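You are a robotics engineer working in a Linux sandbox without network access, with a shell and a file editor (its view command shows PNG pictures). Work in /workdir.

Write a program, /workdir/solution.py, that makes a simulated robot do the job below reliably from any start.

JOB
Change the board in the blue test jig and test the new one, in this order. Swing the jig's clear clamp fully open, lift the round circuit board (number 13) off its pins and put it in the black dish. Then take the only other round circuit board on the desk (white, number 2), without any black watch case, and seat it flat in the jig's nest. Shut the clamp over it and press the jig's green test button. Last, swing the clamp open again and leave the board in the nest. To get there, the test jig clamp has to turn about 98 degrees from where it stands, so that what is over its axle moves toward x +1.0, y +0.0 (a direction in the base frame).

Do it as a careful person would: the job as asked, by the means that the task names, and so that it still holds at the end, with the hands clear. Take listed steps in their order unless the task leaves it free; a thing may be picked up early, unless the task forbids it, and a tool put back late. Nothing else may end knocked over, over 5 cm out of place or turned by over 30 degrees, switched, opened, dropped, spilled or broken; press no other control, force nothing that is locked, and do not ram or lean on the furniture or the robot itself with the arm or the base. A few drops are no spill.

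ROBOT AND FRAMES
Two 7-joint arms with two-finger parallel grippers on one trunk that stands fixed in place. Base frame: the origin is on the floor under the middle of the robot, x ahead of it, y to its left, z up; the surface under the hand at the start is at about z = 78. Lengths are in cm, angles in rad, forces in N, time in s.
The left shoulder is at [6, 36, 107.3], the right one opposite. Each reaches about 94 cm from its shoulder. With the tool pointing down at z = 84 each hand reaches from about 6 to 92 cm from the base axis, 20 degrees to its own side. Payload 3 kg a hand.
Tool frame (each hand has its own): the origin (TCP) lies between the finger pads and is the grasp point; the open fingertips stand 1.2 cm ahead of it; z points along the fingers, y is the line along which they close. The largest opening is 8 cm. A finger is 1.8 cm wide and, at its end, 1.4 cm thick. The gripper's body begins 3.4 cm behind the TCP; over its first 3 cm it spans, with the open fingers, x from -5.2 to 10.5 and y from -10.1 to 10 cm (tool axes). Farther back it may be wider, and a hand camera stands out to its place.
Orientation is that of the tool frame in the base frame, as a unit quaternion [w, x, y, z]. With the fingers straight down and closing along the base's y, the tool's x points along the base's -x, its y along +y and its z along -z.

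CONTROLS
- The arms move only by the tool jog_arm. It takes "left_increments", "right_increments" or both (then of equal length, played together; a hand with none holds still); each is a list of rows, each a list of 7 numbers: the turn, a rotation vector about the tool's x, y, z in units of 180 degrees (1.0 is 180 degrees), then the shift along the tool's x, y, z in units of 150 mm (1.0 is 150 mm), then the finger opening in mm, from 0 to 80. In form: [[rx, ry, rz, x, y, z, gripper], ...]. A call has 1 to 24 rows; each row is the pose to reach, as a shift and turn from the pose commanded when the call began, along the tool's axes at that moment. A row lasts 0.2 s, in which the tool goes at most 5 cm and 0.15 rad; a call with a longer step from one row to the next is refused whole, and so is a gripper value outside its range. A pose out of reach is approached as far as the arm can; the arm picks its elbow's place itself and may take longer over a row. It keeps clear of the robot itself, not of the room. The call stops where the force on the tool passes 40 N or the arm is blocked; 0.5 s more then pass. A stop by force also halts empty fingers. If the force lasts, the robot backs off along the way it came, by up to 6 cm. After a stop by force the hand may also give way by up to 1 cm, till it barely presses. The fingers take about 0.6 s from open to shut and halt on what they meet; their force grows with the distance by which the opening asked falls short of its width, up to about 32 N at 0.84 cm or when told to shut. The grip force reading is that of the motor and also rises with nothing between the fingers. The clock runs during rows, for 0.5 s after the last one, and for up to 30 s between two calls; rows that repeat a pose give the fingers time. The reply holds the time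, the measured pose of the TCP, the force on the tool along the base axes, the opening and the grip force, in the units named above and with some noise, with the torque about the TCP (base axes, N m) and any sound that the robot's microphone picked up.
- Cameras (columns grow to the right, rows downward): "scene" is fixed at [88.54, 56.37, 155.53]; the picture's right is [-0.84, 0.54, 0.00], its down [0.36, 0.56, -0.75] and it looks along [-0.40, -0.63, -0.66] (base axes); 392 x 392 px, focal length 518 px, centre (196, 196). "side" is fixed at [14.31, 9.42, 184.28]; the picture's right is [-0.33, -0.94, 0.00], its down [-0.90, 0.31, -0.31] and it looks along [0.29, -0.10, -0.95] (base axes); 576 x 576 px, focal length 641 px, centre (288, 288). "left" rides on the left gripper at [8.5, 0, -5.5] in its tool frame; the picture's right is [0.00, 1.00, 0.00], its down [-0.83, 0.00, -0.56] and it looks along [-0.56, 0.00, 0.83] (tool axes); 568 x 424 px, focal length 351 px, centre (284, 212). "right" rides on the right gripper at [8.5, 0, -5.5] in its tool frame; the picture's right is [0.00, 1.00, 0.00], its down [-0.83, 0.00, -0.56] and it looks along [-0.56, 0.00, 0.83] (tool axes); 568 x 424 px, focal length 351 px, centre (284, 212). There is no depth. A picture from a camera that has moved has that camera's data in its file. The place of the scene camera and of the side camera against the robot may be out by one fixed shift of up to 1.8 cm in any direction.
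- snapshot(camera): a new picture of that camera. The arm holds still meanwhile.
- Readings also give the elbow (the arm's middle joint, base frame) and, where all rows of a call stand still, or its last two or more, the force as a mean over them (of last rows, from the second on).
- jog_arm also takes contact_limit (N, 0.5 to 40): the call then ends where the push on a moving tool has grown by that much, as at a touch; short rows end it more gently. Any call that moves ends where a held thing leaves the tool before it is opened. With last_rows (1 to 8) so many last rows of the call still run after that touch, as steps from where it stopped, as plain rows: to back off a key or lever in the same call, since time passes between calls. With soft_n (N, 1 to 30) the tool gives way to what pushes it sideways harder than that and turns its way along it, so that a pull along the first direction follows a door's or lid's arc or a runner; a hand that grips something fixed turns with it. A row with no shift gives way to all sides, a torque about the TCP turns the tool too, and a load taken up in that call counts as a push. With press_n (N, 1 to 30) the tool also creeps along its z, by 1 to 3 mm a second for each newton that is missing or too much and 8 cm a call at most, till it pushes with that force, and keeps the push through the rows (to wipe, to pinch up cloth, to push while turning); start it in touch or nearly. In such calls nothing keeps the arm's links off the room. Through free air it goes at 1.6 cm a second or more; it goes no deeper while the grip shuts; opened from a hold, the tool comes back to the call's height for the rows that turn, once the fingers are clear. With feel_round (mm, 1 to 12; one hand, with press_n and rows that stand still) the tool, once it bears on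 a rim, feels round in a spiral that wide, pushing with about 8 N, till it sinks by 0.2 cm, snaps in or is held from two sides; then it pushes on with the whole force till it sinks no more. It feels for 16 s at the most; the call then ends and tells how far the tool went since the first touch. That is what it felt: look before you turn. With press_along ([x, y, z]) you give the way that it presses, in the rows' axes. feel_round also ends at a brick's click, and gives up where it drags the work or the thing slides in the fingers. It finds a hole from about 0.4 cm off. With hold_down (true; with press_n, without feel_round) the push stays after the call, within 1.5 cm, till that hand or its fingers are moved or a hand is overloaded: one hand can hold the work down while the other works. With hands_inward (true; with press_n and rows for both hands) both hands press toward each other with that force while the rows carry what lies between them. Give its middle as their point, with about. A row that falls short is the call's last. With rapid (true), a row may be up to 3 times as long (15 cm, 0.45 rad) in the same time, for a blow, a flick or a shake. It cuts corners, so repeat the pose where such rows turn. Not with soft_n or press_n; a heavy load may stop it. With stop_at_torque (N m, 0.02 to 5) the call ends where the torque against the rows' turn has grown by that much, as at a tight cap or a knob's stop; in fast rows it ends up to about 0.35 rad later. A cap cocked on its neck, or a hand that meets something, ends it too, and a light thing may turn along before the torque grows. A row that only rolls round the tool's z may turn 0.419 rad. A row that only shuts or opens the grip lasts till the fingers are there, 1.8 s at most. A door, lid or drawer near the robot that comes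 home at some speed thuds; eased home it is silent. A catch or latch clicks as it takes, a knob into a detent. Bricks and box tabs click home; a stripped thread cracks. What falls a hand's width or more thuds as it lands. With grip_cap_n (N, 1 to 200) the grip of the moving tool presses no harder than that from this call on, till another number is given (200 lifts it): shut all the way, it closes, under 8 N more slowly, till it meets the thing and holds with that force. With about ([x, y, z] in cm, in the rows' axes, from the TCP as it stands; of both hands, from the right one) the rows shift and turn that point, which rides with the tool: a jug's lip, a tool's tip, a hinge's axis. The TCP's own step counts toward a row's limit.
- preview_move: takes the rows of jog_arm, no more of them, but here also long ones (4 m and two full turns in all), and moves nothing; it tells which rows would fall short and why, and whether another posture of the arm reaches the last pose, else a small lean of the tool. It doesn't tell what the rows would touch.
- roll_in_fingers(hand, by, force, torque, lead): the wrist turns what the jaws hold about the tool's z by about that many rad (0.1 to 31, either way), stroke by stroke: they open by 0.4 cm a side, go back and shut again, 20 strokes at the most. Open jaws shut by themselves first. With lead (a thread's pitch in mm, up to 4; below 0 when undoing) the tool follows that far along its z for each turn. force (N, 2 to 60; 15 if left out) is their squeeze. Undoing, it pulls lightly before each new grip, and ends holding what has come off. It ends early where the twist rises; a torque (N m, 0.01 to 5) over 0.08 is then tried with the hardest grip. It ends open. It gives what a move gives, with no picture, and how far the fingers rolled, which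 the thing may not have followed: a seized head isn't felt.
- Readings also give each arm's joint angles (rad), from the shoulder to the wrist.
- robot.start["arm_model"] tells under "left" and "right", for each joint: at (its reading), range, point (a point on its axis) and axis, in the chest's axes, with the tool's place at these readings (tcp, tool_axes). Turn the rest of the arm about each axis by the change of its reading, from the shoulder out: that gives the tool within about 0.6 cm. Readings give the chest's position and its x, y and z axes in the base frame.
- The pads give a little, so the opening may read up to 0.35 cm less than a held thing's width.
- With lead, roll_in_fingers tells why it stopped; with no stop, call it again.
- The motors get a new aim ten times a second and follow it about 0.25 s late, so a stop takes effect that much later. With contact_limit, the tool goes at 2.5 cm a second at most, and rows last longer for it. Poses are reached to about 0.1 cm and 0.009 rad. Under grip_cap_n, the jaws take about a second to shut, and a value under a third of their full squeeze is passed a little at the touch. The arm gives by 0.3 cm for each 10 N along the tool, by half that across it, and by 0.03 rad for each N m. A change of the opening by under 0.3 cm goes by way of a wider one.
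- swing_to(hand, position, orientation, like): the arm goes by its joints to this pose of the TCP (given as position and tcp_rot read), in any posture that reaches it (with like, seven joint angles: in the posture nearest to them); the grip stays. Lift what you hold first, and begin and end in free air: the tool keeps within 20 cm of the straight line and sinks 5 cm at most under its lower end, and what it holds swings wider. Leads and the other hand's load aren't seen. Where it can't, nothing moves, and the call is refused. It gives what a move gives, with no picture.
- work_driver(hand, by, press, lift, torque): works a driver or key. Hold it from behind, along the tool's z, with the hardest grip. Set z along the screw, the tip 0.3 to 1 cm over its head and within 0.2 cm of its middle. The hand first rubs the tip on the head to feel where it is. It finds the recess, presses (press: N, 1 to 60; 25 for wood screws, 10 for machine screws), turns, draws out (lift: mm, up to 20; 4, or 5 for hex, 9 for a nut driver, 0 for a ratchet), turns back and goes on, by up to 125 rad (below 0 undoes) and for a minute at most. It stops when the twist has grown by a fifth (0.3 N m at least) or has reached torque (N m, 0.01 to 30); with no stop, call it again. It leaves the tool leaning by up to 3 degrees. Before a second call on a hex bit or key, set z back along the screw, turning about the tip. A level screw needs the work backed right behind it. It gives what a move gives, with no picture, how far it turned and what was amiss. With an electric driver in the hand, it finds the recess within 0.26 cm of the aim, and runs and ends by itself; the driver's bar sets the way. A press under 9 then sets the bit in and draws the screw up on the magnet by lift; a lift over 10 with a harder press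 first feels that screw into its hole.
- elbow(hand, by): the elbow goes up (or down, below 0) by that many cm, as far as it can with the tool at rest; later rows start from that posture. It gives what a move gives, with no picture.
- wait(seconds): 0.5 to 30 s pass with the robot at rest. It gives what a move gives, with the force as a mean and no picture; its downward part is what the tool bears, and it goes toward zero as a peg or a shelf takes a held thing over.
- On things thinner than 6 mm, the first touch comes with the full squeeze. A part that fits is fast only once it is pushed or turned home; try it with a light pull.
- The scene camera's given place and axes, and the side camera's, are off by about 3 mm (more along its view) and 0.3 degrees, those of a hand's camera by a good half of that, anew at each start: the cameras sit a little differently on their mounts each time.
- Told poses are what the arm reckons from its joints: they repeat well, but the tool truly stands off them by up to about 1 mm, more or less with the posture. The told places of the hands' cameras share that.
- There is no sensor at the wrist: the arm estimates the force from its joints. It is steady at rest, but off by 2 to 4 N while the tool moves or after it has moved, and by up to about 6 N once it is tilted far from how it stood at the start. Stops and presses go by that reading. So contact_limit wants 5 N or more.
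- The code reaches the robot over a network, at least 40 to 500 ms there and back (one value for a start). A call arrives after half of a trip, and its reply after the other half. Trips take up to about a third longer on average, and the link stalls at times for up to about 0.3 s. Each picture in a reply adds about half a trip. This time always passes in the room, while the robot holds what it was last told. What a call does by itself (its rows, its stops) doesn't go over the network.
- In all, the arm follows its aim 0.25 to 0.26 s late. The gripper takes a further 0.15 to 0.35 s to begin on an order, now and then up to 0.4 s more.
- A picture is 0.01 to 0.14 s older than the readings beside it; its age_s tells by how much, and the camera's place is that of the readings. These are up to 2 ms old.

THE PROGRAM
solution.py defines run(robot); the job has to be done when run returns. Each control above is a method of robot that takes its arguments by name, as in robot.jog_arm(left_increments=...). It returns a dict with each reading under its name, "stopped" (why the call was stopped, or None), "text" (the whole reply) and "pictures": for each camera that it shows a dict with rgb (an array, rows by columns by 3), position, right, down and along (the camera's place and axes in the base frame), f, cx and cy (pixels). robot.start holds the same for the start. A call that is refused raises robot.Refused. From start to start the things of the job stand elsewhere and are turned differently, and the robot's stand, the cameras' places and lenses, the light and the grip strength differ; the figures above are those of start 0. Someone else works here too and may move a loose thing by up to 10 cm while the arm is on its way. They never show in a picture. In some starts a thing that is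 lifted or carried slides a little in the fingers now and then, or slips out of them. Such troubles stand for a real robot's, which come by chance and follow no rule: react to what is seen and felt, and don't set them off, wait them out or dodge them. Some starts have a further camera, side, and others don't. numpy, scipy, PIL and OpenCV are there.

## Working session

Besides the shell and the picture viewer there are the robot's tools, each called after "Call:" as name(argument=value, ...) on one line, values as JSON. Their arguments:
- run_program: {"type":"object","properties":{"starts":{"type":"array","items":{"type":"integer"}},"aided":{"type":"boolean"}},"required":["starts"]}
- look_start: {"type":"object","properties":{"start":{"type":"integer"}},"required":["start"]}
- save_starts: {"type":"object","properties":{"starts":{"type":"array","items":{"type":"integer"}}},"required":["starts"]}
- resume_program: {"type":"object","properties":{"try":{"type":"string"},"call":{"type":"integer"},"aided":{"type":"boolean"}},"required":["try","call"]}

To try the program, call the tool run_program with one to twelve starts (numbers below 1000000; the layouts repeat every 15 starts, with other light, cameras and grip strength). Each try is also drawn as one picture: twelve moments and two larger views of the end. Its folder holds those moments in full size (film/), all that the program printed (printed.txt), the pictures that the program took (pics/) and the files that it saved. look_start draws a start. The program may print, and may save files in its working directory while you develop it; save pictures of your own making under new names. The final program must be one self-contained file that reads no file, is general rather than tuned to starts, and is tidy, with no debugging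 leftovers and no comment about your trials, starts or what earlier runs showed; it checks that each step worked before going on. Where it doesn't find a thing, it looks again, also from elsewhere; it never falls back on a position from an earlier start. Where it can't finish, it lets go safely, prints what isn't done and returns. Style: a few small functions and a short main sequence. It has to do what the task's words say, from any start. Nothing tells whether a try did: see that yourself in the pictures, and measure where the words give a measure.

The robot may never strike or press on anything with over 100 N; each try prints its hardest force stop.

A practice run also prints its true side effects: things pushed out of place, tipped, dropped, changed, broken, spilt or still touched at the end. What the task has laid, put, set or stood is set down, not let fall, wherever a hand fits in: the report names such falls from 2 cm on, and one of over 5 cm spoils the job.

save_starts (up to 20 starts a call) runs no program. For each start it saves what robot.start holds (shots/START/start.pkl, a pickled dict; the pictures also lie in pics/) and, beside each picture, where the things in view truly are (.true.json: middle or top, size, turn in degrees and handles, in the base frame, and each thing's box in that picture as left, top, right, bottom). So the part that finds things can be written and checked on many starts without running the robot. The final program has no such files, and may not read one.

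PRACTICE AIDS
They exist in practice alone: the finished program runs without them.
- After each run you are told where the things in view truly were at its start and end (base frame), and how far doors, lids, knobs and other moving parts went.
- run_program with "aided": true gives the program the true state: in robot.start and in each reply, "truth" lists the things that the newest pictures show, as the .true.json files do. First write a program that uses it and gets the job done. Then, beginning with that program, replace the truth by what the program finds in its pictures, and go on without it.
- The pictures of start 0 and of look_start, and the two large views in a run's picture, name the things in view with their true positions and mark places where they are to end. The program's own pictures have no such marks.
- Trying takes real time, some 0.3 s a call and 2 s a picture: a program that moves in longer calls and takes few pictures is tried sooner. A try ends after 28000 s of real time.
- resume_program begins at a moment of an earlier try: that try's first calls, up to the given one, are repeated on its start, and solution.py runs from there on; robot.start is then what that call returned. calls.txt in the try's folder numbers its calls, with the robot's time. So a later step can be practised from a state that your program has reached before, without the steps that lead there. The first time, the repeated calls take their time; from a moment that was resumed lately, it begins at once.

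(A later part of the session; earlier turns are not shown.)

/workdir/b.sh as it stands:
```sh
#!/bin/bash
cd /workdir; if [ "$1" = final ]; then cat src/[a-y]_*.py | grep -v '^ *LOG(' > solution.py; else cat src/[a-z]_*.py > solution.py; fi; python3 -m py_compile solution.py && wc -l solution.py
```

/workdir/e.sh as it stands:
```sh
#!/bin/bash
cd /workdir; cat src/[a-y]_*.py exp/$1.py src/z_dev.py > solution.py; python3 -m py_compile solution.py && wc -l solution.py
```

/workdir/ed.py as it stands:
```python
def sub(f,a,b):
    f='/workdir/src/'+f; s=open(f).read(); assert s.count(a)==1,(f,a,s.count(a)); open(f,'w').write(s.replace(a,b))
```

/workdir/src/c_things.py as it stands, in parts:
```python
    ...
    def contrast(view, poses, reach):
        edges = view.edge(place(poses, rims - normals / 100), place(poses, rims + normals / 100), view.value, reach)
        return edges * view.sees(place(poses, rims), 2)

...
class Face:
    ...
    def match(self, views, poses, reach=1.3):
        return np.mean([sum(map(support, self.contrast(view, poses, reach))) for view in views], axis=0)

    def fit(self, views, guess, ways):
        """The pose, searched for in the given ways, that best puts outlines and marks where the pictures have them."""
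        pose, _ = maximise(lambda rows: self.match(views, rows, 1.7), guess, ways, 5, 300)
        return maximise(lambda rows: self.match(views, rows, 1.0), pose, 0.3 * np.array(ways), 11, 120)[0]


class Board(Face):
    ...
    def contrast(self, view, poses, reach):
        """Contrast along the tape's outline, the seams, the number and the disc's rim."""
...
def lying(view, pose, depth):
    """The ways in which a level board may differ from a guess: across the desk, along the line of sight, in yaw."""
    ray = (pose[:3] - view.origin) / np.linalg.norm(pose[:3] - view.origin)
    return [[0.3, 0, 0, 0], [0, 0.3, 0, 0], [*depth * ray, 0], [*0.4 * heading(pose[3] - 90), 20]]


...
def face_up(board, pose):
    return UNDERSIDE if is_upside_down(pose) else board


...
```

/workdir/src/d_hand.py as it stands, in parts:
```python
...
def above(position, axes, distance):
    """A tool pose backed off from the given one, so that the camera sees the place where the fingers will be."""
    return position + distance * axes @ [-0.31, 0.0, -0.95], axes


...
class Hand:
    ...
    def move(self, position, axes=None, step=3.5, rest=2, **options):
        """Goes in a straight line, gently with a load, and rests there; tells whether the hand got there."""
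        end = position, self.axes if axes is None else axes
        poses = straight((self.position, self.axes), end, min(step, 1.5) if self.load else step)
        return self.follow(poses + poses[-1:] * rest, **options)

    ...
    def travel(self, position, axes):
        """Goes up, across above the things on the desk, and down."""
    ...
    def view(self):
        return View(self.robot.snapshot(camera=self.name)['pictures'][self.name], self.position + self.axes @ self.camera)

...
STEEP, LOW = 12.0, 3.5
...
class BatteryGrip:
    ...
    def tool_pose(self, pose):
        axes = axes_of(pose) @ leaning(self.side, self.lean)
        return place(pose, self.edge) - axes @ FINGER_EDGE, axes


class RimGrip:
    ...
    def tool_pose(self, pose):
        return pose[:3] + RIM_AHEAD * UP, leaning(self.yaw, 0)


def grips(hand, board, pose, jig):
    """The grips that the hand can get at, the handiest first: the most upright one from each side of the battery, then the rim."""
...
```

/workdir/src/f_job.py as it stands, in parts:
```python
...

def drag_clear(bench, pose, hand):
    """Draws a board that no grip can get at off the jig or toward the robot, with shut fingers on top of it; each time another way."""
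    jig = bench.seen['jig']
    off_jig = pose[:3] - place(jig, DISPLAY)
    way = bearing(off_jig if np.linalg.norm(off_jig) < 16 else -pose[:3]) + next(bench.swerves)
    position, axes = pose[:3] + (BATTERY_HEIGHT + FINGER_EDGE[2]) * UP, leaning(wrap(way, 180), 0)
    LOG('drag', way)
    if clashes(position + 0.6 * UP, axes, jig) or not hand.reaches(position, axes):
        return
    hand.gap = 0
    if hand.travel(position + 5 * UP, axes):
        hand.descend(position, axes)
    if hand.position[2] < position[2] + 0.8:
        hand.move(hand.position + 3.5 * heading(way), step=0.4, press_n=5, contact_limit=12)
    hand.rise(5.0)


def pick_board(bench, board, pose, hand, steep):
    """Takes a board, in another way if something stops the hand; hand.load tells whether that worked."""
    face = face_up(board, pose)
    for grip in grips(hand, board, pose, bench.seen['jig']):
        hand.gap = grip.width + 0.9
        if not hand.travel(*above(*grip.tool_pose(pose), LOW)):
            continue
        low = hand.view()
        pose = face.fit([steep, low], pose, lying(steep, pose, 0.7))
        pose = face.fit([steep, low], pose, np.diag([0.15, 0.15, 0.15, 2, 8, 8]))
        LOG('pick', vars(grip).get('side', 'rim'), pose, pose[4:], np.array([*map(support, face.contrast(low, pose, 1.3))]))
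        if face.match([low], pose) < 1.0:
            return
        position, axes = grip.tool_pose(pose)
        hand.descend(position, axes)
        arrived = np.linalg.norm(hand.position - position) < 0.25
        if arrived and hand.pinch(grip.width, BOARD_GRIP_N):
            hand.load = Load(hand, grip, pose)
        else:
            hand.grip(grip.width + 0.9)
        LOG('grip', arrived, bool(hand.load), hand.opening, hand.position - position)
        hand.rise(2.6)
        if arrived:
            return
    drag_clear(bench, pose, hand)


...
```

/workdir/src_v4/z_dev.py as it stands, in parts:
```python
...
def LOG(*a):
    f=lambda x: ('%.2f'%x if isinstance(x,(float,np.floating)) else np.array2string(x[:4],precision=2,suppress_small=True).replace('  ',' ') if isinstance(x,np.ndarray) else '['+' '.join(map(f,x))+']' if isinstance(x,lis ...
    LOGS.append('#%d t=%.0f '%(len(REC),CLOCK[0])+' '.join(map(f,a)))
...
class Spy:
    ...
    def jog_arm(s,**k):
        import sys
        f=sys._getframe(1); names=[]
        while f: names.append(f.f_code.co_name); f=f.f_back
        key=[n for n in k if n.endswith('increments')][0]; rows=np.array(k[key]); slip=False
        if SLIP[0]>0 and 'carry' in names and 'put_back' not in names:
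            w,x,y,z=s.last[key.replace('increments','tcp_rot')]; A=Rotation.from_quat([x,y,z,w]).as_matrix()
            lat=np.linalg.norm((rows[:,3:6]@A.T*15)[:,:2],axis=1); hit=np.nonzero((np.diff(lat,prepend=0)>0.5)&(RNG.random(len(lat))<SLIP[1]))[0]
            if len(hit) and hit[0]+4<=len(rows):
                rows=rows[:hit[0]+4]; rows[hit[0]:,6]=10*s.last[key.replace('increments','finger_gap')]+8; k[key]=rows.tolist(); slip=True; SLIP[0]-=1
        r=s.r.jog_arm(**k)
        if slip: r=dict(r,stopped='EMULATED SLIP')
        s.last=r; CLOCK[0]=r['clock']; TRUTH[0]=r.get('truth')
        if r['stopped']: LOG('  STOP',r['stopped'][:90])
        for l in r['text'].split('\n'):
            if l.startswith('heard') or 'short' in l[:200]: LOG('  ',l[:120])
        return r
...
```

View /workdir/runs/037_start22/film.png

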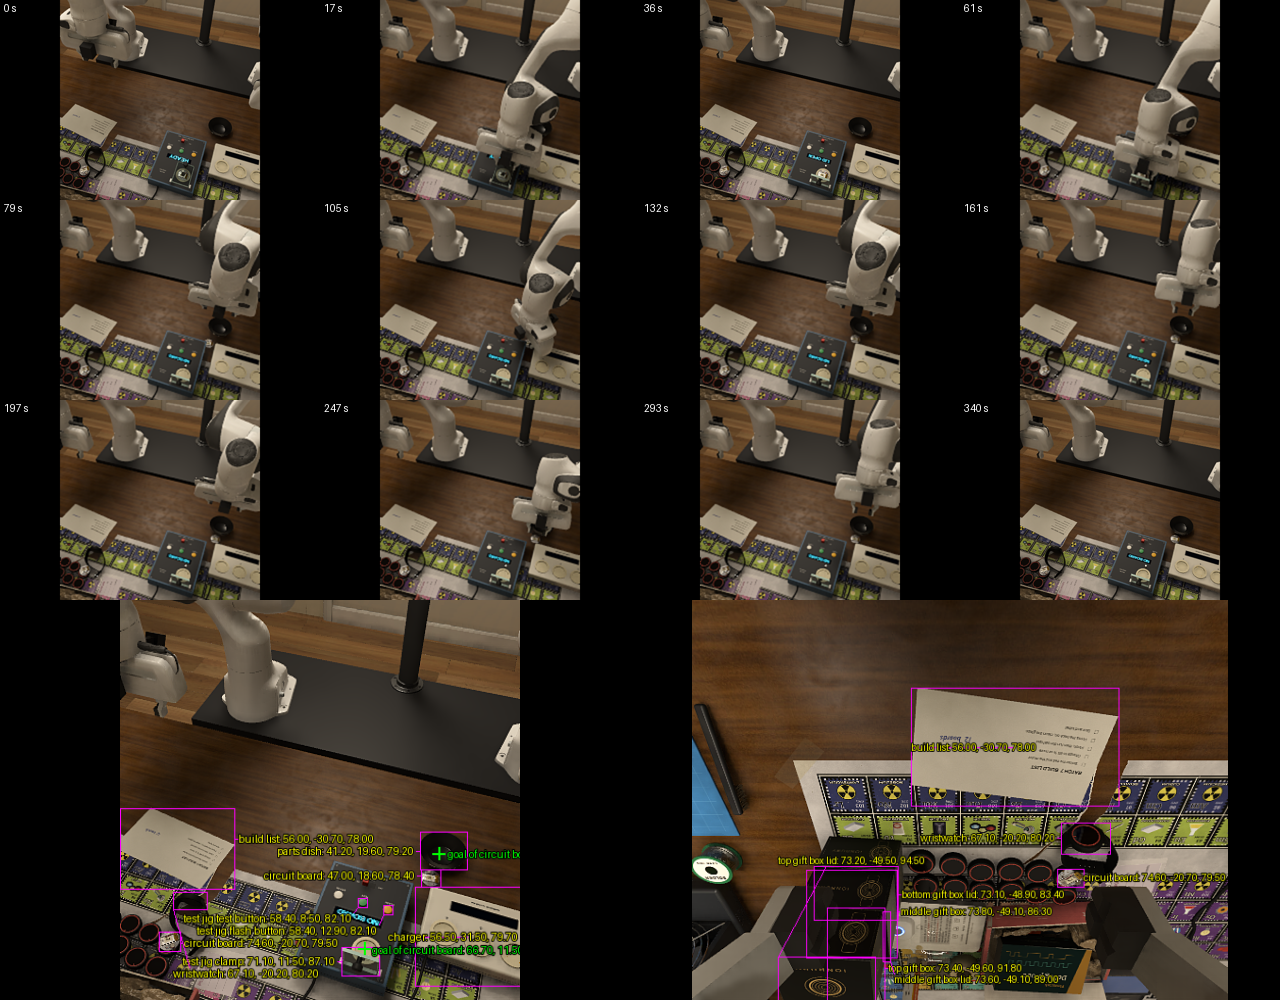

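```bash
cd /workdir && python3 - <<'E'
from ed import sub
sub('f_job.py','''def pick_board(bench, board, pose, hand, steep):
    """Takes a board, in another way if something stops the hand; hand.load tells whether that worked."""
    face = face_up(board, pose)
    for grip in grips(hand, board, pose, bench.seen['jig']):
        hand.gap = grip.width + 0.9
        if not hand.travel(*above(*grip.tool_pose(pose), LOW)):
            continue
        low = hand.view()
        pose = face.fit([steep, low], pose, lying(steep, pose, 0.7))
        pose = face.fit([steep, low], pose, np.diag([0.15, 0.15, 0.15, 2, 8, 8]))
        LOG('pick', vars(grip).get('side', 'rim'), pose, pose[4:], np.array([*map(support, face.contrast(low, pose, 1.3))]))
        if face.match([low], pose) < 1.0:
            return
''','''def pick_board(bench, board, seen, hand, steep):
    """Takes a board, in another way if something hides it or stops the hand; hand.load tells whether that worked."""
    face = face_up(board, seen)
    for grip in grips(hand, board, seen, bench.seen['jig']):
        hand.gap = grip.width + 0.9
        if not hand.travel(*above(*grip.tool_pose(seen), LOW)):
            continue
        low = hand.view()
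        pose = face.fit([steep, low], seen, lying(steep, seen, 0.7))
        pose = face.fit([steep, low], pose, np.diag([0.15, 0.15, 0.15, 2, 8, 8]))
        LOG('pick', vars(grip).get('side', 'rim'), pose, pose[4:], np.array([*map(support, face.contrast(low, pose, 1.3))]))
        if face.match([low], pose) < 1.0:
            hand.move(*above(*grip.tool_pose(seen), STEEP))
            high = hand.view()
            if face.match([high], face.fit([high], seen, [0.2, 0.2, 0, 3])) < 1.2:
                return
            continue
''')
sub('f_job.py','''    drag_clear(bench, pose, hand)
''','''    drag_clear(bench, seen, hand)
''')
sub('z_dev.py','''        if r['stopped']: LOG('  STOP',r['stopped'][:90])''','''        if r['stopped']:
            h=key[:-10]; w,x,y,z=r[h+'tcp_rot']; A=Rotation.from_quat([x,y,z,w]).as_matrix()
            LOG('  STOP',r['stopped'][:75],[n for n in names if n not in('follow','move','<genexpr>')][1:3],np.array(r[h+'position']),'z',A[:,2],'y',A[:,1],'F',np.array(r[h+'contact_force']),'T',np.array(r[h+'wrist_torque']),str(np.round(r[h+'joint angles'],1)) if '40 N' in r['stopped'] else '')''')
E
./e.sh wedge
```

```text
1124 solution.py
```

Call:
run_program(starts=[22], aided=true)

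```text
start 22: the program ran to its end; ended at 1128 s after 486 calls; force stops 0; side effects: watch was pushed out of place; picture: runs/038_start22/film.png
truly, at the start (base frame, cm): test jig clamp middle [66.7, 11.5, 83.7], turned to 0.0 degrees (shut 0.0, open 100.0); circuit board middle [66.7, 11.5, 82.5], turned -90.0 degrees; parts dish middle [42.0, 19.2, 79.2], turned 65.0 degrees; circuit board middle [74.6, -20.7, 79.5], turned -90.0 degrees; test jig nest top [66.7, 11.5, 82.0], turned -90.0 degrees; test jig test button middle [58.4, 8.5, 82.1], slid to -0.0 (shut 0.0, open 0.2); charger power switch middle [53.7, 39.9, 81.7], slid to 0.0 (shut 0.0, open 1.2); charger middle [56.5, 31.5, 79.7], turned -90.0 degrees; twin-tip probe middle [68.0, 34.9, 78.6], turned -90.0 degrees; test jig flash button middle [58.4, 12.9, 82.1], slid to -0.0 (shut 0.0, open 0.2); probe lead middle [73.4, 38.5, 78.7]; multimeter dial middle [73.1, 48.5, 82.1], turned to 0.0 degrees (shut 0.0, open 120.0); wristwatch middle [67.1, -20.2, 80.2], turned -90.0 degrees; first part of the stud strap middle [68.2, -16.7, 79.6], turned to -0.3 degrees (shut -40.0, open 40.0); test jig power switch middle [54.5, 7.9, 82.7], slid to 1.2 (shut 0.0, open 1.2); first part of the holed strap middle [69.4, -22.8, 79.6], turned to 0.3 degrees (shut -40.0, open 40.0)
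truly, at the end (base frame, cm): test jig clamp middle [71.1, 11.5, 87.1], turned to 100.0 degrees (shut 0.0, open 100.0); circuit board middle [42.5, 19.1, 78.8], turned 92.0 degrees; parts dish middle [42.0, 19.2, 79.2], turned 65.0 degrees; circuit board middle [67.6, -16.5, 78.4], turned -31.0 degrees; test jig nest top [66.7, 11.5, 82.0], turned -90.0 degrees; test jig test button middle [58.4, 8.5, 82.1], slid to -0.0 (shut 0.0, open 0.2); charger middle [56.5, 31.5, 79.7], turned -90.0 degrees; build list middle [56.0, -30.7, 78.0], its own corners [[51.8, -19.5, 78.0], [48.9, -40.3, 78.0], [60.3, -41.9, 78.0], [63.2, -21.1, 78.0]], 100% lying open; top gift box lid middle [73.2, -49.5, 94.5], turned to -0.0 degrees (shut 0.0, open 150.0); top gift box middle [73.4, -49.6, 91.8], turned -96.0 degrees; middle gift box lid middle [73.6, -49.1, 89.0], turned to -0.0 degrees (shut 0.0, open 150.0); twin-tip probe middle [68.0, 34.9, 78.6], turned -90.0 degrees; test jig flash button middle [58.4, 12.9, 82.1], slid to -0.0 (shut 0.0, open 0.2); middle gift box middle [73.8, -49.1, 86.3], turned -94.0 degrees; bottom gift box lid middle [73.1, -48.9, 83.4], turned to -0.0 degrees (shut 0.0, open 150.0); wristwatch middle [67.9, -20.0, 80.2], turned -34.0 degrees
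truly, parts that move: test jig clamp turns from 0 (shut) to 100 (open) degrees: 0 at the start, 0 to 100 on the way, 100 at the end; test jig test button slides from 0 (shut) to 2 (open) mm: -0 at the start, -0 to -0 on the way, -0 at the end; charger power switch slides from 0 (shut) to 12 (open) mm: 0 at the start, 0 to 0 on the way, 0 at the end; test jig flash button slides from 0 (shut) to 2 (open) mm: -0 at the start, -0 to -0 on the way, -0 at the end; multimeter dial turns from 0 (shut) to 120 (open) degrees: 0 at the start, 0 to 0 on the way, 0 at the end; first part of the stud strap turns from -40 (shut) to 40 (open) degrees: -0.3 at the start, -6 to 9.6 on the way, -4.8 at the end; test jig power switch slides from 0 (shut) to 12 (open) mm: 12 at the start, 10.7 to 12 on the way, 10.7 at the end; first part of the holed strap turns from -40 (shut) to 40 (open) degrees: 0.3 at the start, -5.6 to 10.9 on the way, -4.2 at the end
Stopped: the new board is nowhere to be seen. Not done: seat the new board; shut the clamp; press the test button; open the clamp again
```

```bash
cd /workdir && grep -v -E 'find dish|carry 2' runs/038_start22/log.txt | sed -E 's/\[\(\[([^]]*)\], ([-0-9.]*), ([0-9]*)\) \(\[([^]]*)\], ([-0-9.]*), ([0-9]*)\)\]/O(\1;\3) N(\4;\6)/' | cut -c1-230 | sed -n '8,85p'
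```

```text
#10 t=65 grip True True 2.83 [ 0.01 -0.01 -0.01]
#10 t=74 DROP (-16.9, 5.9)
#13 t=94   guess [55.27 36.4 76.96 0. ] [56.03 37.44 75.45 9.25] [ 0.51 147.55] [0.06 0.1 ]
#13 t=94 find old board [49.79 17.37 85.05 89.79] None O(44.3, 5.6, 78.4;180) N(74.6, -20.7, 79.5;0)
#17 t=125   guess [ 74.39 -20.7  79.83 148.09] [ 74.65 -20.68 79.44 150.02] [ 1.89 -1.08] [0.4 0.1 0.19 0.88]
#17 t=125 find old board [ 73.25 -19.89 82.87 152.17] None O(44.3, 5.6, 78.4;180) N(74.6, -20.7, 79.5;0)
#19 t=135   guess [ 74.46 -20.7  79.88 147.68] [ 74.57 -20.69 79.6 148.74] [ 0.06 -0.5 ] [0.42 0.12 0.19 0.91]
#19 t=135 find old board [ 77.08 -18.88 83.08 145.69] None O(44.3, 5.6, 78.4;180) N(74.6, -20.7, 79.5;0)
#21 t=151   guess [44.24 5.54 78.99 0. ] [44.27 5.57 78.91 5.05] [ -3.98 180.36] [1.17 1.05]
#21 t=151 find old board [44.45 4.9 78.92 0. ] [44.27 5.57 78.91 5.05] O(44.3, 5.6, 78.4;180) N(74.6, -20.7, 79.5;0)
#22 t=156 pick rim [44.34 5.56 78.59 4.32] [ -2.79 179.39] [0.67 0.94]
#22 t=166 grip True True 3.40 [ 0.04 -0.07 0.02]
#22 t=175 DROP (-16.9, -3.5)
#25 t=189   guess [ 46.86  6.56 79.1 -43.09] [ 46.97  6.51 78.53 -42.77] [-2.82 -0.31] [0.47 0.66 0.39 1.03]
#25 t=189 find old board [49.9  7.92 85.05 4.65] [ 46.97  6.51 78.53 -42.77] O(47.0, 6.5, 78.4;0) N(74.6, -20.7, 79.5;0)
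#26 t=195 pick 0 [ 47.01  6.46 78.42 -44.87] [-2.78 -0.31] [0.38 0.93 0.37 0.92]
#26 t=201   STOP stopped in row 2 (left hand): the force on the tool changed by as much as w [pick_board move_old_board] [46.29 6.8 80.18] z [ 0.29 -0.29 -0.91] y [0.71 0.71 0. ] F [ 1.4 -1.4 0.8] T [-0.1  0.01 -0.03] 
#26 t=205 grip True True 1.40 [0.01 0.03 0.21]
#26 t=215 DROP (-11.0, -1.0)
#29 t=237   guess [55.63 10.55 83.14 -1.1 ] [55.9 10.51 82.46 -0.92] [-4.  -0.85] [0.63 0.59 0.35 0.91]
#29 t=237 find old board [55.75 10.51 84.99 -0.19] [55.9 10.51 82.46 -0.92] O(55.9, 10.5, 82.4;0) N(74.6, -20.7, 79.5;0)
#30 t=243 pick 0 [55.92 10.5 82.37 -0.97] [-1.97 -0.53] [0.44 0.87 0.39 0.9 ]
#30 t=248   STOP stopped in row 3 (left hand): the force on the tool changed by as much as w [pick_board move_old_board] [55.19 10.36 84.8 ] z [ 0.39 -0.02 -0.92] y [ 0.02 1.  -0.01] F [1.5 0.5 0.4] T [-0.26 -0.13 0.01] 
#30 t=251 grip False False 2.35 [0.  0.03 0.88]
#31 t=262 pick 90 [55.93 10.5 82.37 -2.12] [-0.88 0.88] [0.48 0.12 0.45 0.67]
#31 t=271 grip True True 2.83 [0.04 0.03 0.02]
#32 t=278 dish 0 [ 42.12  19.12  80.  -180. ]
#35 t=308   guess [ 42.24 19.11 79.73 -87.02] [ 42.51 19.1  78.83 -88.33] [-0.49 3.38] [0.63 0.48 0.42 1.09]
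#35 t=308 find old board [ 42.08 19.09 83.87 -90.34] [ 42.51 19.1  78.83 -88.33] O(42.5, 19.1, 78.8;0) N(74.6, -20.7, 79.5;0)
#39 t=337   guess [ 74.53 -20.71 79.63 131.04] [ 74.63 -20.71 79.45 130.84] [ 0.61 -0.03] [0.64 0.69 0.76 0.95]
#39 t=337 find new board [ 74.06 -20.79 80.15 131.95] [ 74.63 -20.71 79.45 130.84] O(42.5, 19.1, 78.8;0) N(74.6, -20.7, 79.5;0)
#41 t=350 pick 180 [ 74.62 -20.69 79.5 130.7 ] [0.24 0.16] [0.5 0.61 0.72 0.64]
#41 t=360 grip True True 1.40 [-0.01 -0.03 -0.03]
#41 t=371 DROP (-0.7, -12.5)
#43 t=385   guess [ 65.8  -0.98 78.84 179.65] [ 65.99 -0.99 78.38 180.03] [-0.94 -1.07] [0.7 0.47 0.63 0.87]
#43 t=385 find new board [ 66.06 -1.  85.01 179.81] [ 65.99 -0.99 78.38 180.03] O(42.5, 19.1, 78.8;0) N(66.0, -0.9, 78.4;0)
#45 t=400 pick -90 [ 65.99 -1.35 78.9 180.24] [-1.53 1.51] [0.21 0.13 0.09 0.2 ]
#48 t=416   guess [ 63.58 -10.55 78.62 180.04] [ 63.69 -10.65 78.43 179.84] [0. 0.] [0.63 0.65 0.69 0.9 ]
#48 t=416 find new board [ 65.99 -0.99 78.38 180.03] [ 63.69 -10.65 78.43 179.84] O(42.5, 19.1, 78.8;0) N(63.7, -10.7, 78.4;0)
#50 t=429 pick 180 [ 63.72 -10.67 78.39 180.2 ] [1.04 0.8 ] [0.46 0.64 0.71 0.64]
#50 t=438 grip True True 1.40 [ 0.01 0.03 -0.01]
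#50 t=448 DROP (5.3, -28.5)
#52 t=457   guess [ 70.67 -17.45  78.47 -169.77] [ 70.64 -17.44  78.55 -169.58] [0. 0.] [0.53 0.42 0.75 0.73]
#52 t=457 find new board [ 71.99 -17.  84.99 179.57] [ 70.64 -17.44  78.55 -169.58] O(42.5, 19.1, 78.8;0) N(70.7, -17.4, 78.4;0)
#54 t=470 pick 180 [ 70.73 -17.43  78.39 -169.36] [-1.33 -0.17] [0.21 0.46 0.71 0.29]
#54 t=475   STOP stopped in row 3 (right hand): the force on the tool changed by as much as  [pick_board seat_new_board] [ 71.42 -17.17 81.27] z [ 0.33 0.08 -0.94] y [-0.19 0.98 0.02] F [-1.9 0.4 3.8] T [0.13 0.05 0.1 ] 
#54 t=476 grip False False 2.30 [0.02 0.21 1.31]
#55 t=489 pick 90 [ 70.68 -17.42  78.48 -168.08] [ 0.35 -1.29] [0.44 0.  0.75 0.29]
#55 t=492   STOP stopped in row 3 (right hand): the force on the tool changed by as much as  [pick_board seat_new_board] [ 70.67 -17.28 81.82] z [ 0.08 -0.33 -0.94] y [0.98 0.21 0.01] F [-0.2 0.6 1.4] T [-0.09 0.05 0.05] 
#55 t=494 grip False False 3.70 [0.1 0.07 1.76]
#56 t=510 pick -90 [ 70.71 -17.4  78.42 -168.63] [-0.27 -3.46] [0.47 0.21 0.61 0.63]
#56 t=513   STOP stopped in row 3 (right hand): the force on the tool changed by as much as  [pick_board seat_new_board] [ 70.79 -17.77 81.7 ] z [-0.09 0.41 -0.91] y [-0.98 -0.2  0. ] F [0.3 0. 1.8] T [0.1 0.07 0.08] 
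#56 t=514 grip False False 3.70 [0.08 0.04 1.72]
#57 t=528 pick 0 [ 70.7  -17.42  78.45 -168.55] [-0.03 -1.46] [0.39 0.6 0.65 0.45]
#57 t=532   STOP stopped in row 4 (right hand): the force on the tool changed by as much as  [pick_board seat_new_board] [ 71.35 -17.39 80.74] z [-0.35 -0.04 -0.94] y [ 0.2 -0.98 -0.03] F [-0.6 -1.3 -1. ] T [0.11 0.  0.03] 
#57 t=534 grip False False 2.33 [0.04 0.06 0.72]
#58 t=549 pick rim [ 70.73 -17.42  78.41 -169.51] [-0.55 0.47] [0.26 0.83 0.84 0.47]
#58 t=551   STOP stopped in row 5 (right hand): the force on the tool changed by as much as  [pick_board seat_new_board] [ 71.01 -17.15 81.53] z [-0. 0. -1.] y [-0.7  0.71 0. ] F [ 0. -0.5 0.8] T [0.03 0.02 0.07] 
#58 t=552 grip False False 4.42 [0.27 0.29 2.37]
#58 t=565   STOP stopped in row 5 (right hand): the force on the tool changed by as much as  [pick_board seat_new_board] [ 71.46 -18.32 83.49] z [-0. -0. -1.] y [ 0.71 0.71 -0. ] F [-0.3 0.1 -0.5] T [-0.01 -0.08 0.03] 
#59 t=578 pick rim [ 70.72 -17.42  78.39 -169.63] [-0.49 0.57] [0.41 0.55 0.77 0.66]
#59 t=580   STOP stopped in row 4 (right hand): the force on the tool changed by as much as  [pick_board seat_new_board] [ 70.67 -16.8  81.65] z [-0. -0. -1.] y [-1.  0.01 -0. ] F [-1.1 -0.5 0.2] T [0.07 0.02 0.09] 
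#59 t=581 grip False False 4.42 [-0.07 0.54 2.53]
#59 t=583 drag 166.13
#61 t=614   guess [ 67.48 -16.56  78.53 -169.15] [ 67.45 -16.57  78.62 -169.31] [-1.12 -0.8 ] [0.09 0.64 0.73 0.58]
#61 t=614 find new board [ 70.64 -17.44  78.55 -169.58] None O(42.5, 19.1, 78.8;0) N(67.6, -16.5, 78.4;0)
#65 t=647   guess [ 42.24  19.06  79.77 -103.46] [ 42.38 19.12 78.99 -96.46] [-2.14 4.49] [0.44 0.07 0.11 1.19]
#65 t=647 find new board [ 42.69  18.1  82.61 -101.35] None O(42.5, 19.1, 78.8;0) N(67.6, -16.5, 78.4;0)
#67 t=662   guess [ 42.45  19.06  79.68 -112.07] [ 42.44 19.14 78.92 -95.56] [-1.64 4.93] [0.41 0.04 0.11 1.17]
#67 t=662 find new board [ 47.45 18.9  83.58 -98.1 ] None O(42.5, 19.1, 78.8;0) N(67.6, -16.5, 78.4;0)
#69 t=678   guess [ 75.63 37.63 78.46 -52.01] [ 75.75 37.94 77.92 -51.81] [0. 0.] [0.3 0.14 0.31 0.39]
#69 t=678 find new board [82.88 25.33 79.3  0. ] None O(42.5, 19.1, 78.8;0) N(67.6, -16.5, 78.4;0)
#71 t=693   guess [ 42.27 19.08 79.76 -99.98] [ 42.33 19.1  79.08 -95.18] [-1.75 4.01] [0.42 0.05 0.13 1.18]
#71 t=693 find new board [ 44.29 18.89 79.32 -99.05] None O(42.5, 19.1, 78.8;0) N(67.6, -16.5, 78.4;0)
#74 t=720   guess [ 67.54 -16.58  78.43 -169.23] [ 67.53 -16.57  78.49 -168.85] [0. 0.] [0.05 0.42 0.73 0.59]
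#74 t=720 find new board [ 67.72 -16.44  78.04 -171.43] None O(42.5, 19.1, 78.8;0) N(67.6, -16.5, 78.4;0)
#77 t=752   guess [ 67.58 -16.61  78.38 -167.51] [ 67.51 -16.6  78.51 -167.79] [0. 0.] [0.08 0.47 0.74 0.6 ]
#78 t=761   guess [ 76.32 -30.98 78.98  0. ] [ 76.  -31.12 79.05 22.51] [ 16.27 205.23] [0.45 0.47]
```

```bash
cd /workdir && ./b.sh && cp -r src src_v5
```

```text
1112 solution.py
```

Call:
run_program(starts=[9,11,13], aided=true)

```text
start 9: the program ran to its end; ended at 364 s after 168 calls; force stops 0; side effects: none; picture: runs/039_start9/film.png
truly, at the start (base frame, cm): test jig clamp middle [71.7, 16.5, 83.7], turned to 0.0 degrees (shut 0.0, open 100.0); circuit board middle [71.7, 16.5, 82.5], turned -90.0 degrees; parts dish middle [34.0, 7.3, 79.2], turned -147.0 degrees; circuit board middle [79.6, -15.7, 79.5], turned -90.0 degrees; test jig nest top [71.7, 16.5, 82.0], turned -90.0 degrees; test jig test button middle [63.4, 13.5, 82.1], slid to -0.0 (shut 0.0, open 0.2); build list middle [61.0, -25.7, 78.0], its own corners [[56.8, -14.5, 78.0], [53.9, -35.3, 78.0], [65.3, -36.9, 78.0], [68.2, -16.1, 78.0]], 100% lying open; test jig power switch middle [59.5, 12.9, 82.7], slid to 1.2 (shut 0.0, open 1.2); test jig flash button middle [63.4, 17.9, 82.1], slid to -0.0 (shut 0.0, open 0.2); wristwatch middle [72.1, -15.2, 80.2], turned -90.0 degrees; charger middle [61.5, 36.5, 79.7], turned -90.0 degrees; charger power switch middle [58.7, 44.9, 81.7], slid to 0.0 (shut 0.0, open 1.2); first part of the stud strap middle [73.2, -11.6, 79.6], turned to -0.3 degrees (shut -40.0, open 40.0); first part of the holed strap middle [74.4, -17.7, 79.6], turned to 0.3 degrees (shut -40.0, open 40.0); test jig erase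 button middle [63.4, 9.1, 82.1], slid to -0.0 (shut 0.0, open 0.2); second part of the stud strap middle [75.2, -10.5, 79.1], turned to -0.1 degrees (shut -40.0, open 40.0)
truly, at the end (base frame, cm): test jig clamp middle [76.2, 16.4, 87.1], turned to 100.0 degrees (shut 0.0, open 100.0); circuit board middle [33.9, 7.3, 78.8], turned -87.0 degrees; parts dish middle [34.0, 7.3, 79.2], turned -147.0 degrees; circuit board middle [71.8, 16.4, 82.5], turned -37.0 degrees; test jig nest top [71.8, 16.4, 82.0], turned -90.0 degrees; test jig test button middle [63.5, 13.5, 82.1], slid to -0.0 (shut 0.0, open 0.2); charger power switch middle [58.7, 44.9, 81.7], slid to 0.0 (shut 0.0, open 1.2); charger middle [61.5, 36.5, 79.7], turned -90.0 degrees; build list middle [61.0, -25.7, 78.0], its own corners [[56.8, -14.5, 78.0], [53.9, -35.3, 78.0], [65.3, -36.9, 78.0], [68.2, -16.1, 78.0]], 100% lying open; top gift box lid middle [78.2, -44.5, 94.5], turned to -0.0 degrees (shut 0.0, open 150.0); test jig flash button middle [63.5, 17.9, 82.1], slid to -0.0 (shut 0.0, open 0.2); test jig power switch middle [59.6, 12.9, 82.7], slid to 1.2 (shut 0.0, open 1.2); top gift box middle [78.5, -44.6, 91.8], turned -96.0 degrees; middle gift box lid middle [78.6, -44.1, 89.0], turned to -0.0 degrees (shut 0.0, open 150.0); twin-tip probe middle [73.0, 39.9, 78.6], turned -90.0 degrees; antistatic brush middle [61.9, -57.5, 78.6], turned 0.0 degrees
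truly, parts that move: test jig clamp turns from 0 (shut) to 100 (open) degrees: 0 at the start, 0 to 100 on the way, 100 at the end; test jig test button slides from 0 (shut) to 2 (open) mm: -0 at the start, -0 to 2 on the way, -0 at the end; test jig power switch slides from 0 (shut) to 12 (open) mm: 12 at the start, 12 to 12 on the way, 12 at the end; test jig flash button slides from 0 (shut) to 2 (open) mm: -0 at the start, -0 to -0 on the way, -0 at the end; charger power switch slides from 0 (shut) to 12 (open) mm: 0 at the start, 0 to 0 on the way, 0 at the end; first part of the stud strap turns from -40 (shut) to 40 (open) degrees: -0.3 at the start, -0.3 to -0.3 on the way, -0.3 at the end; first part of the holed strap turns from -40 (shut) to 40 (open) degrees: 0.3 at the start, 0.3 to 0.3 on the way, 0.3 at the end; test jig erase button slides from 0 (shut) to 2 (open) mm: -0 at the start, -0 to -0 on the way, -0 at the end

start 11: the program ran to its end; ended at 335 s after 142 calls; force stops 0; side effects: none; picture: runs/039_start11/film.png
truly, at the start (base frame, cm): test jig clamp middle [66.7, 16.5, 83.7], turned to 0.0 degrees (shut 0.0, open 100.0); circuit board middle [66.7, 16.5, 82.5], turned -90.0 degrees; parts dish middle [36.8, -5.6, 79.2], turned -107.0 degrees; circuit board middle [74.6, -15.7, 79.5], turned -90.0 degrees; test jig nest top [66.7, 16.5, 82.0], turned -90.0 degrees; test jig test button middle [58.4, 13.5, 82.1], slid to -0.0 (shut 0.0, open 0.2); charger power switch middle [53.7, 44.9, 81.7], slid to 0.0 (shut 0.0, open 1.2); lamp head middle [87.3, -31.3, 115.4], turned to -0.0 degrees (shut 0.0, open 80.0); charger middle [56.5, 36.5, 79.7], turned -90.0 degrees; wristwatch middle [67.1,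 -15.2, 80.2], turned -90.0 degrees; first part of the holed strap middle [69.4, -17.8, 79.6], turned to 0.3 degrees (shut -40.0, open 40.0); first part of the stud strap middle [68.2, -11.7, 79.6], turned to -0.3 degrees (shut -40.0, open 40.0); second part of the holed strap middle [71.4, -16.8, 79.2], turned to 0.4 degrees (shut -40.0, open 40.0); second part of the stud strap middle [70.2, -10.5, 79.1], turned to -0.1 degrees (shut -40.0, open 40.0); third part of the holed strap middle [72.6, -14.7, 79.0], turned to 0.1 degrees (shut -40.0, open 40.0); twin-tip probe middle [68.0, 39.9, 78.6], turned -90.0 degrees
truly, at the end (base frame, cm): test jig clamp middle [71.1, 16.4, 87.1], turned to 99.9 degrees (shut 0.0, open 100.0); circuit board middle [36.9, -5.7, 78.8], turned -90.0 degrees; parts dish middle [36.8, -5.6, 79.2], turned -107.0 degrees; circuit board middle [66.8, 16.5, 82.5], turned -42.0 degrees; test jig nest top [66.8, 16.5, 82.0], turned -91.0 degrees; test jig test button middle [58.5, 13.6, 82.1], slid to -0.0 (shut 0.0, open 0.2); charger power switch middle [53.7, 44.9, 81.7], slid to 0.0 (shut 0.0, open 1.2); charger middle [56.5, 36.5, 79.7], turned -90.0 degrees; top gift box lid middle [73.2, -44.5, 94.5], turned to -0.0 degrees (shut 0.0, open 150.0); top gift box middle [73.4, -44.6, 91.8], turned -96.0 degrees; build list middle [56.0, -25.7, 78.0], its own corners [[51.8, -14.5, 78.0], [48.9, -35.3, 78.0], [60.3, -36.9, 78.0], [63.2, -16.1, 78.0]], 100% lying open; middle gift box lid middle [73.6, -44.1, 89.0], turned to -0.0 degrees (shut 0.0, open 150.0); test jig flash button middle [58.5, 18.0, 82.1], slid to -0.0 (shut 0.0, open 0.2); test jig power switch middle [54.6, 13.0, 82.7], slid to 1.2 (shut 0.0, open 1.2); middle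 gift box middle [73.8, -44.1, 86.3], turned -94.0 degrees; twin-tip probe middle [68.0, 39.9, 78.6], turned -90.0 degrees
truly, parts that move: test jig clamp turns from 0 (shut) to 100 (open) degrees: 0 at the start, 0 to 100 on the way, 99.9 at the end; test jig test button slides from 0 (shut) to 2 (open) mm: -0 at the start, -0 to 2 on the way, -0 at the end; charger power switch slides from 0 (shut) to 12 (open) mm: 0 at the start, 0 to 0 on the way, 0 at the end; lamp head turns from 0 (shut) to 80 (open) degrees: -0 at the start, -0 to -0 on the way, -0 at the end; first part of the holed strap turns from -40 (shut) to 40 (open) degrees: 0.3 at the start, 0.3 to 0.5 on the way, 0.5 at the end; first part of the stud strap turns from -40 (shut) to 40 (open) degrees: -0.3 at the start, -0.3 to -0.3 on the way, -0.3 at the end; second part of the holed strap turns from -40 (shut) to 40 (open) degrees: 0.4 at the start, 0.4 to 0.6 on the way, 0.6 at the end; second part of the stud strap turns from -40 (shut) to 40 (open) degrees: -0.1 at the start, -0.1 to -0.1 on the way, -0.1 at the end

start 13: the program ran to its end; ended at 3407 s after 1163 calls; force stops 0; side effects: watch was pushed out of place; picture: runs/039_start13/film.png
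truly, at the start (base frame, cm): test jig clamp middle [66.7, 11.5, 83.7], turned to 0.0 degrees (shut 0.0, open 100.0); circuit board middle [66.7, 11.5, 82.5], turned -90.0 degrees; parts dish middle [36.5, -1.1, 79.2], turned -23.0 degrees; circuit board middle [74.6, -20.7, 79.5], turned -90.0 degrees; test jig nest top [66.7, 11.5, 82.0], turned -90.0 degrees; test jig test button middle [58.4, 8.5, 82.1], slid to -0.0 (shut 0.0, open 0.2); wristwatch middle [67.1, -20.2, 80.2], turned -90.0 degrees; first part of the stud strap middle [68.2, -16.7, 79.6], turned to -0.3 degrees (shut -40.0, open 40.0); build list middle [56.0, -30.7, 78.0], its own corners [[51.8, -19.5, 78.0], [48.9, -40.3, 78.0], [60.3, -41.9, 78.0], [63.2, -21.1, 78.0]], 100% lying open; charger power switch middle [53.7, 39.9, 81.7], slid to 0.0 (shut 0.0, open 1.2); charger middle [56.5, 31.5, 79.7], turned -90.0 degrees; first part of the holed strap middle [69.4, -22.8, 79.6], turned to 0.3 degrees (shut -40.0, open 40.0); test jig erase button middle [58.4, 4.1, 82.1], slid to -0.0 (shut 0.0, open 0.2); second part of the stud strap middle [70.2, -15.5, 79.1], turned to -0.1 degrees (shut -40.0, open 40.0); second part of the holed strap middle [71.4, -21.8, 79.2], turned to 0.4 degrees (shut -40.0, open 40.0); test jig power switch middle [54.5, 7.9, 82.7], slid to 1.2 (shut 0.0, open 1.2)
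truly, at the end (base frame, cm): test jig clamp middle [71.1, 11.5, 87.1], turned to 100.0 degrees (shut 0.0, open 100.0); circuit board middle [36.6, -1.0, 78.8], turned -92.0 degrees; parts dish middle [36.5, -1.1, 79.2], turned -23.0 degrees; circuit board middle [68.3, -20.7, 78.4], turned -86.0 degrees; test jig nest top [66.7, 11.5, 82.0], turned -90.0 degrees; test jig test button middle [58.4, 8.5, 82.1], slid to -0.0 (shut 0.0, open 0.2); charger power switch middle [53.7, 39.9, 81.7], slid to 0.0 (shut 0.0, open 1.2); charger middle [56.5, 31.5, 79.7], turned -90.0 degrees; build list middle [56.0, -30.7, 78.0], its own corners [[51.8, -19.5, 78.0], [48.9, -40.3, 78.0], [60.3, -41.9, 78.0], [63.2, -21.1, 78.0]], 100% lying open; top gift box lid middle [73.2, -49.5, 94.5], turned to -0.0 degrees (shut 0.0, open 150.0); top gift box middle [73.4, -49.6, 91.8], turned -96.0 degrees; middle gift box lid middle [73.6, -49.1, 89.0], turned to -0.0 degrees (shut 0.0, open 150.0); twin-tip probe middle [68.0, 34.9, 78.6], turned -90.0 degrees; wristwatch middle [66.0, -21.1, 80.1], turned -59.0 degrees; test jig flash button middle [58.4, 12.9, 82.1], slid to -0.0 (shut 0.0, open 0.2); middle gift box middle [73.8, -49.1, 86.3], turned -94.0 degrees
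truly, parts that move: test jig clamp turns from 0 (shut) to 100 (open) degrees: 0 at the start, 0 to 100 on the way, 100 at the end; test jig test button slides from 0 (shut) to 2 (open) mm: -0 at the start, -0 to -0 on the way, -0 at the end; first part of the stud strap turns from -40 (shut) to 40 (open) degrees: -0.3 at the start, -3.1 to 6.6 on the way, -1.1 at the end; charger power switch slides from 0 (shut) to 12 (open) mm: 0 at the start, 0 to 0 on the way, 0 at the end; first part of the holed strap turns from -40 (shut) to 40 (open) degrees: 0.3 at the start, -5.1 to 4.5 on the way, -2.4 at the end; test jig erase button slides from 0 (shut) to 2 (open) mm: -0 at the start, -0 to -0 on the way, -0 at the end; second part of the stud strap turns from -40 (shut) to 40 (open) degrees: -0.1 at the start, -5.4 to 3.2 on the way, -0.1 at the end; second part of the holed strap turns from -40 (shut) to 40 (open) degrees: 0.4 at the start, -4 to 3 on the way, -2.4 at the end
Stopped: 12 tries to seat the new board failed. Not done: seat the new board; shut the clamp; press the test button; open the clamp again
```

```bash
cd /workdir && cat > lg3.sh <<'E'
#!/bin/bash
cd /workdir; grep -v -E 'find dish|carry 2|find jig' runs/$1/log.txt | sed -E 's/\[\(\[([^]]*)\], ([-0-9.]*), ([0-9]*)\) \(\[([^]]*)\], ([-0-9.]*), ([0-9]*)\)\]/O(\1;\3) N(\4;\6)/; s/the force on the tool changed by as much as w?/TOUCH/; s/stopped in //; s/  +/ /g' | cut -c1-${2:-200}
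E
chmod +x lg3.sh; ./lg3.sh 039_start13 | sed -n '3,42p'
```

```text
#9 t=63 guess [66.8 11.53 82.24 89.4 ] [66.67 11.54 82.53 89.72] [-0.64 0.48] [0.59 0.28 0.32 0.47]
#9 t=63 find old board [66.73 11.51 82.45 -0.14] [66.67 11.54 82.53 89.72] O(66.7, 11.5, 82.5;0) N(74.6, -20.7, 79.5;0)
#10 t=69 pick -90 [66.72 11.53 82.46 90.12] [-0.77 0.78] [0.39 0.26 0.32 0.49]
#10 t=83 grip True True 2.82 [-0.05 -0.03 -0.03]
#11 t=92 dish 0 [ 36.67 -1.09 80. -180. ]
#14 t=122 guess [36.53 -0.99 79.36 89.62] [36.65 -0.98 78.82 88.91] [ 1.04 -0.38] [0.51 0.54 0.51 1.11]
#14 t=122 find old board [36.69 -1.04 83.9 89.91] [36.65 -0.98 78.82 88.91] O(36.6, -1.0, 78.8;0) N(74.6, -20.7, 79.5;0)
#18 t=157 guess [ 74.58 -20.63 79.68 130.85] [ 74.64 -20.63 79.59 130.82] [0. 0.] [0.63 0.68 0.76 0.97]
#18 t=157 find new board [ 73.78 -20.07 83.22 129.63] [ 74.64 -20.63 79.59 130.82] O(36.6, -1.0, 78.8;0) N(74.6, -20.7, 79.5;0)
#20 t=171 pick 180 [ 74.65 -20.67 79.51 131.1 ] [-0.4 1.01] [0.51 0.61 0.62 0.72]
#20 t=182 grip True True 1.40 [ 0.04 -0.08 0.05]
#20 t=187 carry 3
#20 t=189 STOP row 8 (right hand): the held thing left the tool; the commanded [lay_in_nest put_down] [ 71.4 -12.94 87.2 ] z [ 0.32 -0.16 -0.94] y [ 0.43 0.9 -0.01] F [ 1.9 -0.7 1.7] T [0.03 0.13 0.09
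#22 t=205 guess [ 71.48 -18.75 78.77 144.66] [ 71.42 -18.66 79.45 142.55] [ 32.98 -15.21] [0.64 0.69 0.76 0.96]
#22 t=205 find new board [ 70.8 -12.52 85.57 154.15] [ 71.42 -18.66 79.45 142.55] O(36.6, -1.0, 78.8;0) N(71.6, -18.8, 79.1;32)
#24 t=221 pick 90 [ 71.54 -18.79 79.11 142.74] [30.85 -8.34] [0.44 0.19 0.58 0.75]
#24 t=223 right hand out of reach, approached as far as the arm can: row 2 (row 2: joint 2, 7 at its end (1 is at the shoulder); s
#24 t=225 grip False False 3.69 [-1.77 0.29 2.81]
#25 t=239 pick rim [ 71.63 -18.85 78.95 142.59] [ 32.9 -12.2] [0.5 0.84 0.86 0.98]
#25 t=243 STOP row 2 (right hand): TOUCH [pick_board seat_new_board] [ 71.73 -18.9 81.24] z [ 0. 0. -1.] y [0.19 0.98 0. ] F [1.7 0.7 0.5] T [-0.01 -0.04 0.06] 
#25 t=245 grip False False 4.38 [ 0.09 -0.05 1.55]
#25 t=247 drag 165.36
#27 t=282 guess [ 70.23 -18.59 78.78 138.49] [ 70.31 -18.58 78.53 138.04] [-0.16 0.21] [0.62 0.68 0.75 0.85]
#27 t=282 find new board [ 71.42 -18.66 79.45 142.55] [ 70.31 -18.58 78.53 138.04] O(36.6, -1.0, 78.8;0) N(70.3, -18.6, 78.4;0)
#29 t=297 pick 180 [ 70.32 -18.61 78.43 138.75] [-1.41 1.21] [0.45 0.35 0.68 0.52]
#29 t=304 STOP row 3 (right hand): TOUCH [pick_board seat_new_board] [ 70.89 -19.16 81.01] z [ 0.25 -0.23 -0.94] y [ 0.66 0.75 -0.01] F [ 1. -0.6 3. ] T [ 0.12 -0.08 0. ] 
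#29 t=305 grip False False 2.37 [ 0.11 -0.04 1.01]
#30 t=319 pick -90 [ 70.41 -18.67 78.27 138. ] [-1.36 0.41] [0.13 0.25 0.1 0.4 ]
#32 t=336 pick 90 [ 70.32 -18.6 78.5 137.97] [0.37 1.71] [0.55 0.28 0.52 0.74]
#32 t=339 STOP row 6 (right hand): TOUCH [pick_board seat_new_board] [ 70.31 -18.41 81.79] z [-0.25 -0.29 -0.92] y [ 0.74 -0.67 0.01] F [1.5 0.9 3.1] T [ 0.1 -0.03 -0.11] 
#32 t=341 grip False False 3.67 [-0.02 -0.01 1.71]
#33 t=355 pick 0 [ 70.34 -18.61 78.46 138.53] [-0.08 1.32] [0.42 0.14 0.1 0.33]
#35 t=371 pick rim [ 70.47 -18.72 78.16 136.54] [ 0.93 -0.7 ] [0.38 0.65 0.78 0.37]
#35 t=373 STOP row 4 (right hand): TOUCH [pick_board seat_new_board] [ 70.95 -18.69 81.47] z [ 0.01 0. -1. ] y [0. 1. 0.] F [ 1.8 -0.9 2.5] T [0.18 0.05 0.04] 
#35 t=375 grip False False 4.38 [0.47 0.02 2.57]
#36 t=387 pick rim [ 70.43 -18.67 78.22 138.26] [-1.75 -0.9 ] [0.21 0.66 0.47 0.47]
#36 t=390 STOP row 5 (right hand): TOUCH [pick_board seat_new_board] [ 70.77 -18.26 81.61] z [ 0. -0.01 -1. ] y [-0.71 0.71 -0.01] F [ 2.6 -0.6 2.7] T [0.06 0.14 0.02] 
#36 t=392 grip False False 4.38 [0.34 0.42 2.64]
#37 t=406 pick rim [ 70.21 -18.52 78.65 137.95] [-1.95 3.19] [0.35 0.1 0.1 0.48]
#37 t=408 STOP row 5 (right hand): TOUCH [pick_board seat_new_board] [ 70.56 -18.65 81.49] z [ 0. -0. -1.] y [ 0.71 0.71 -0. ] F [2.9 0.2 2.6] T [0.07 0.2 0. ] 
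```

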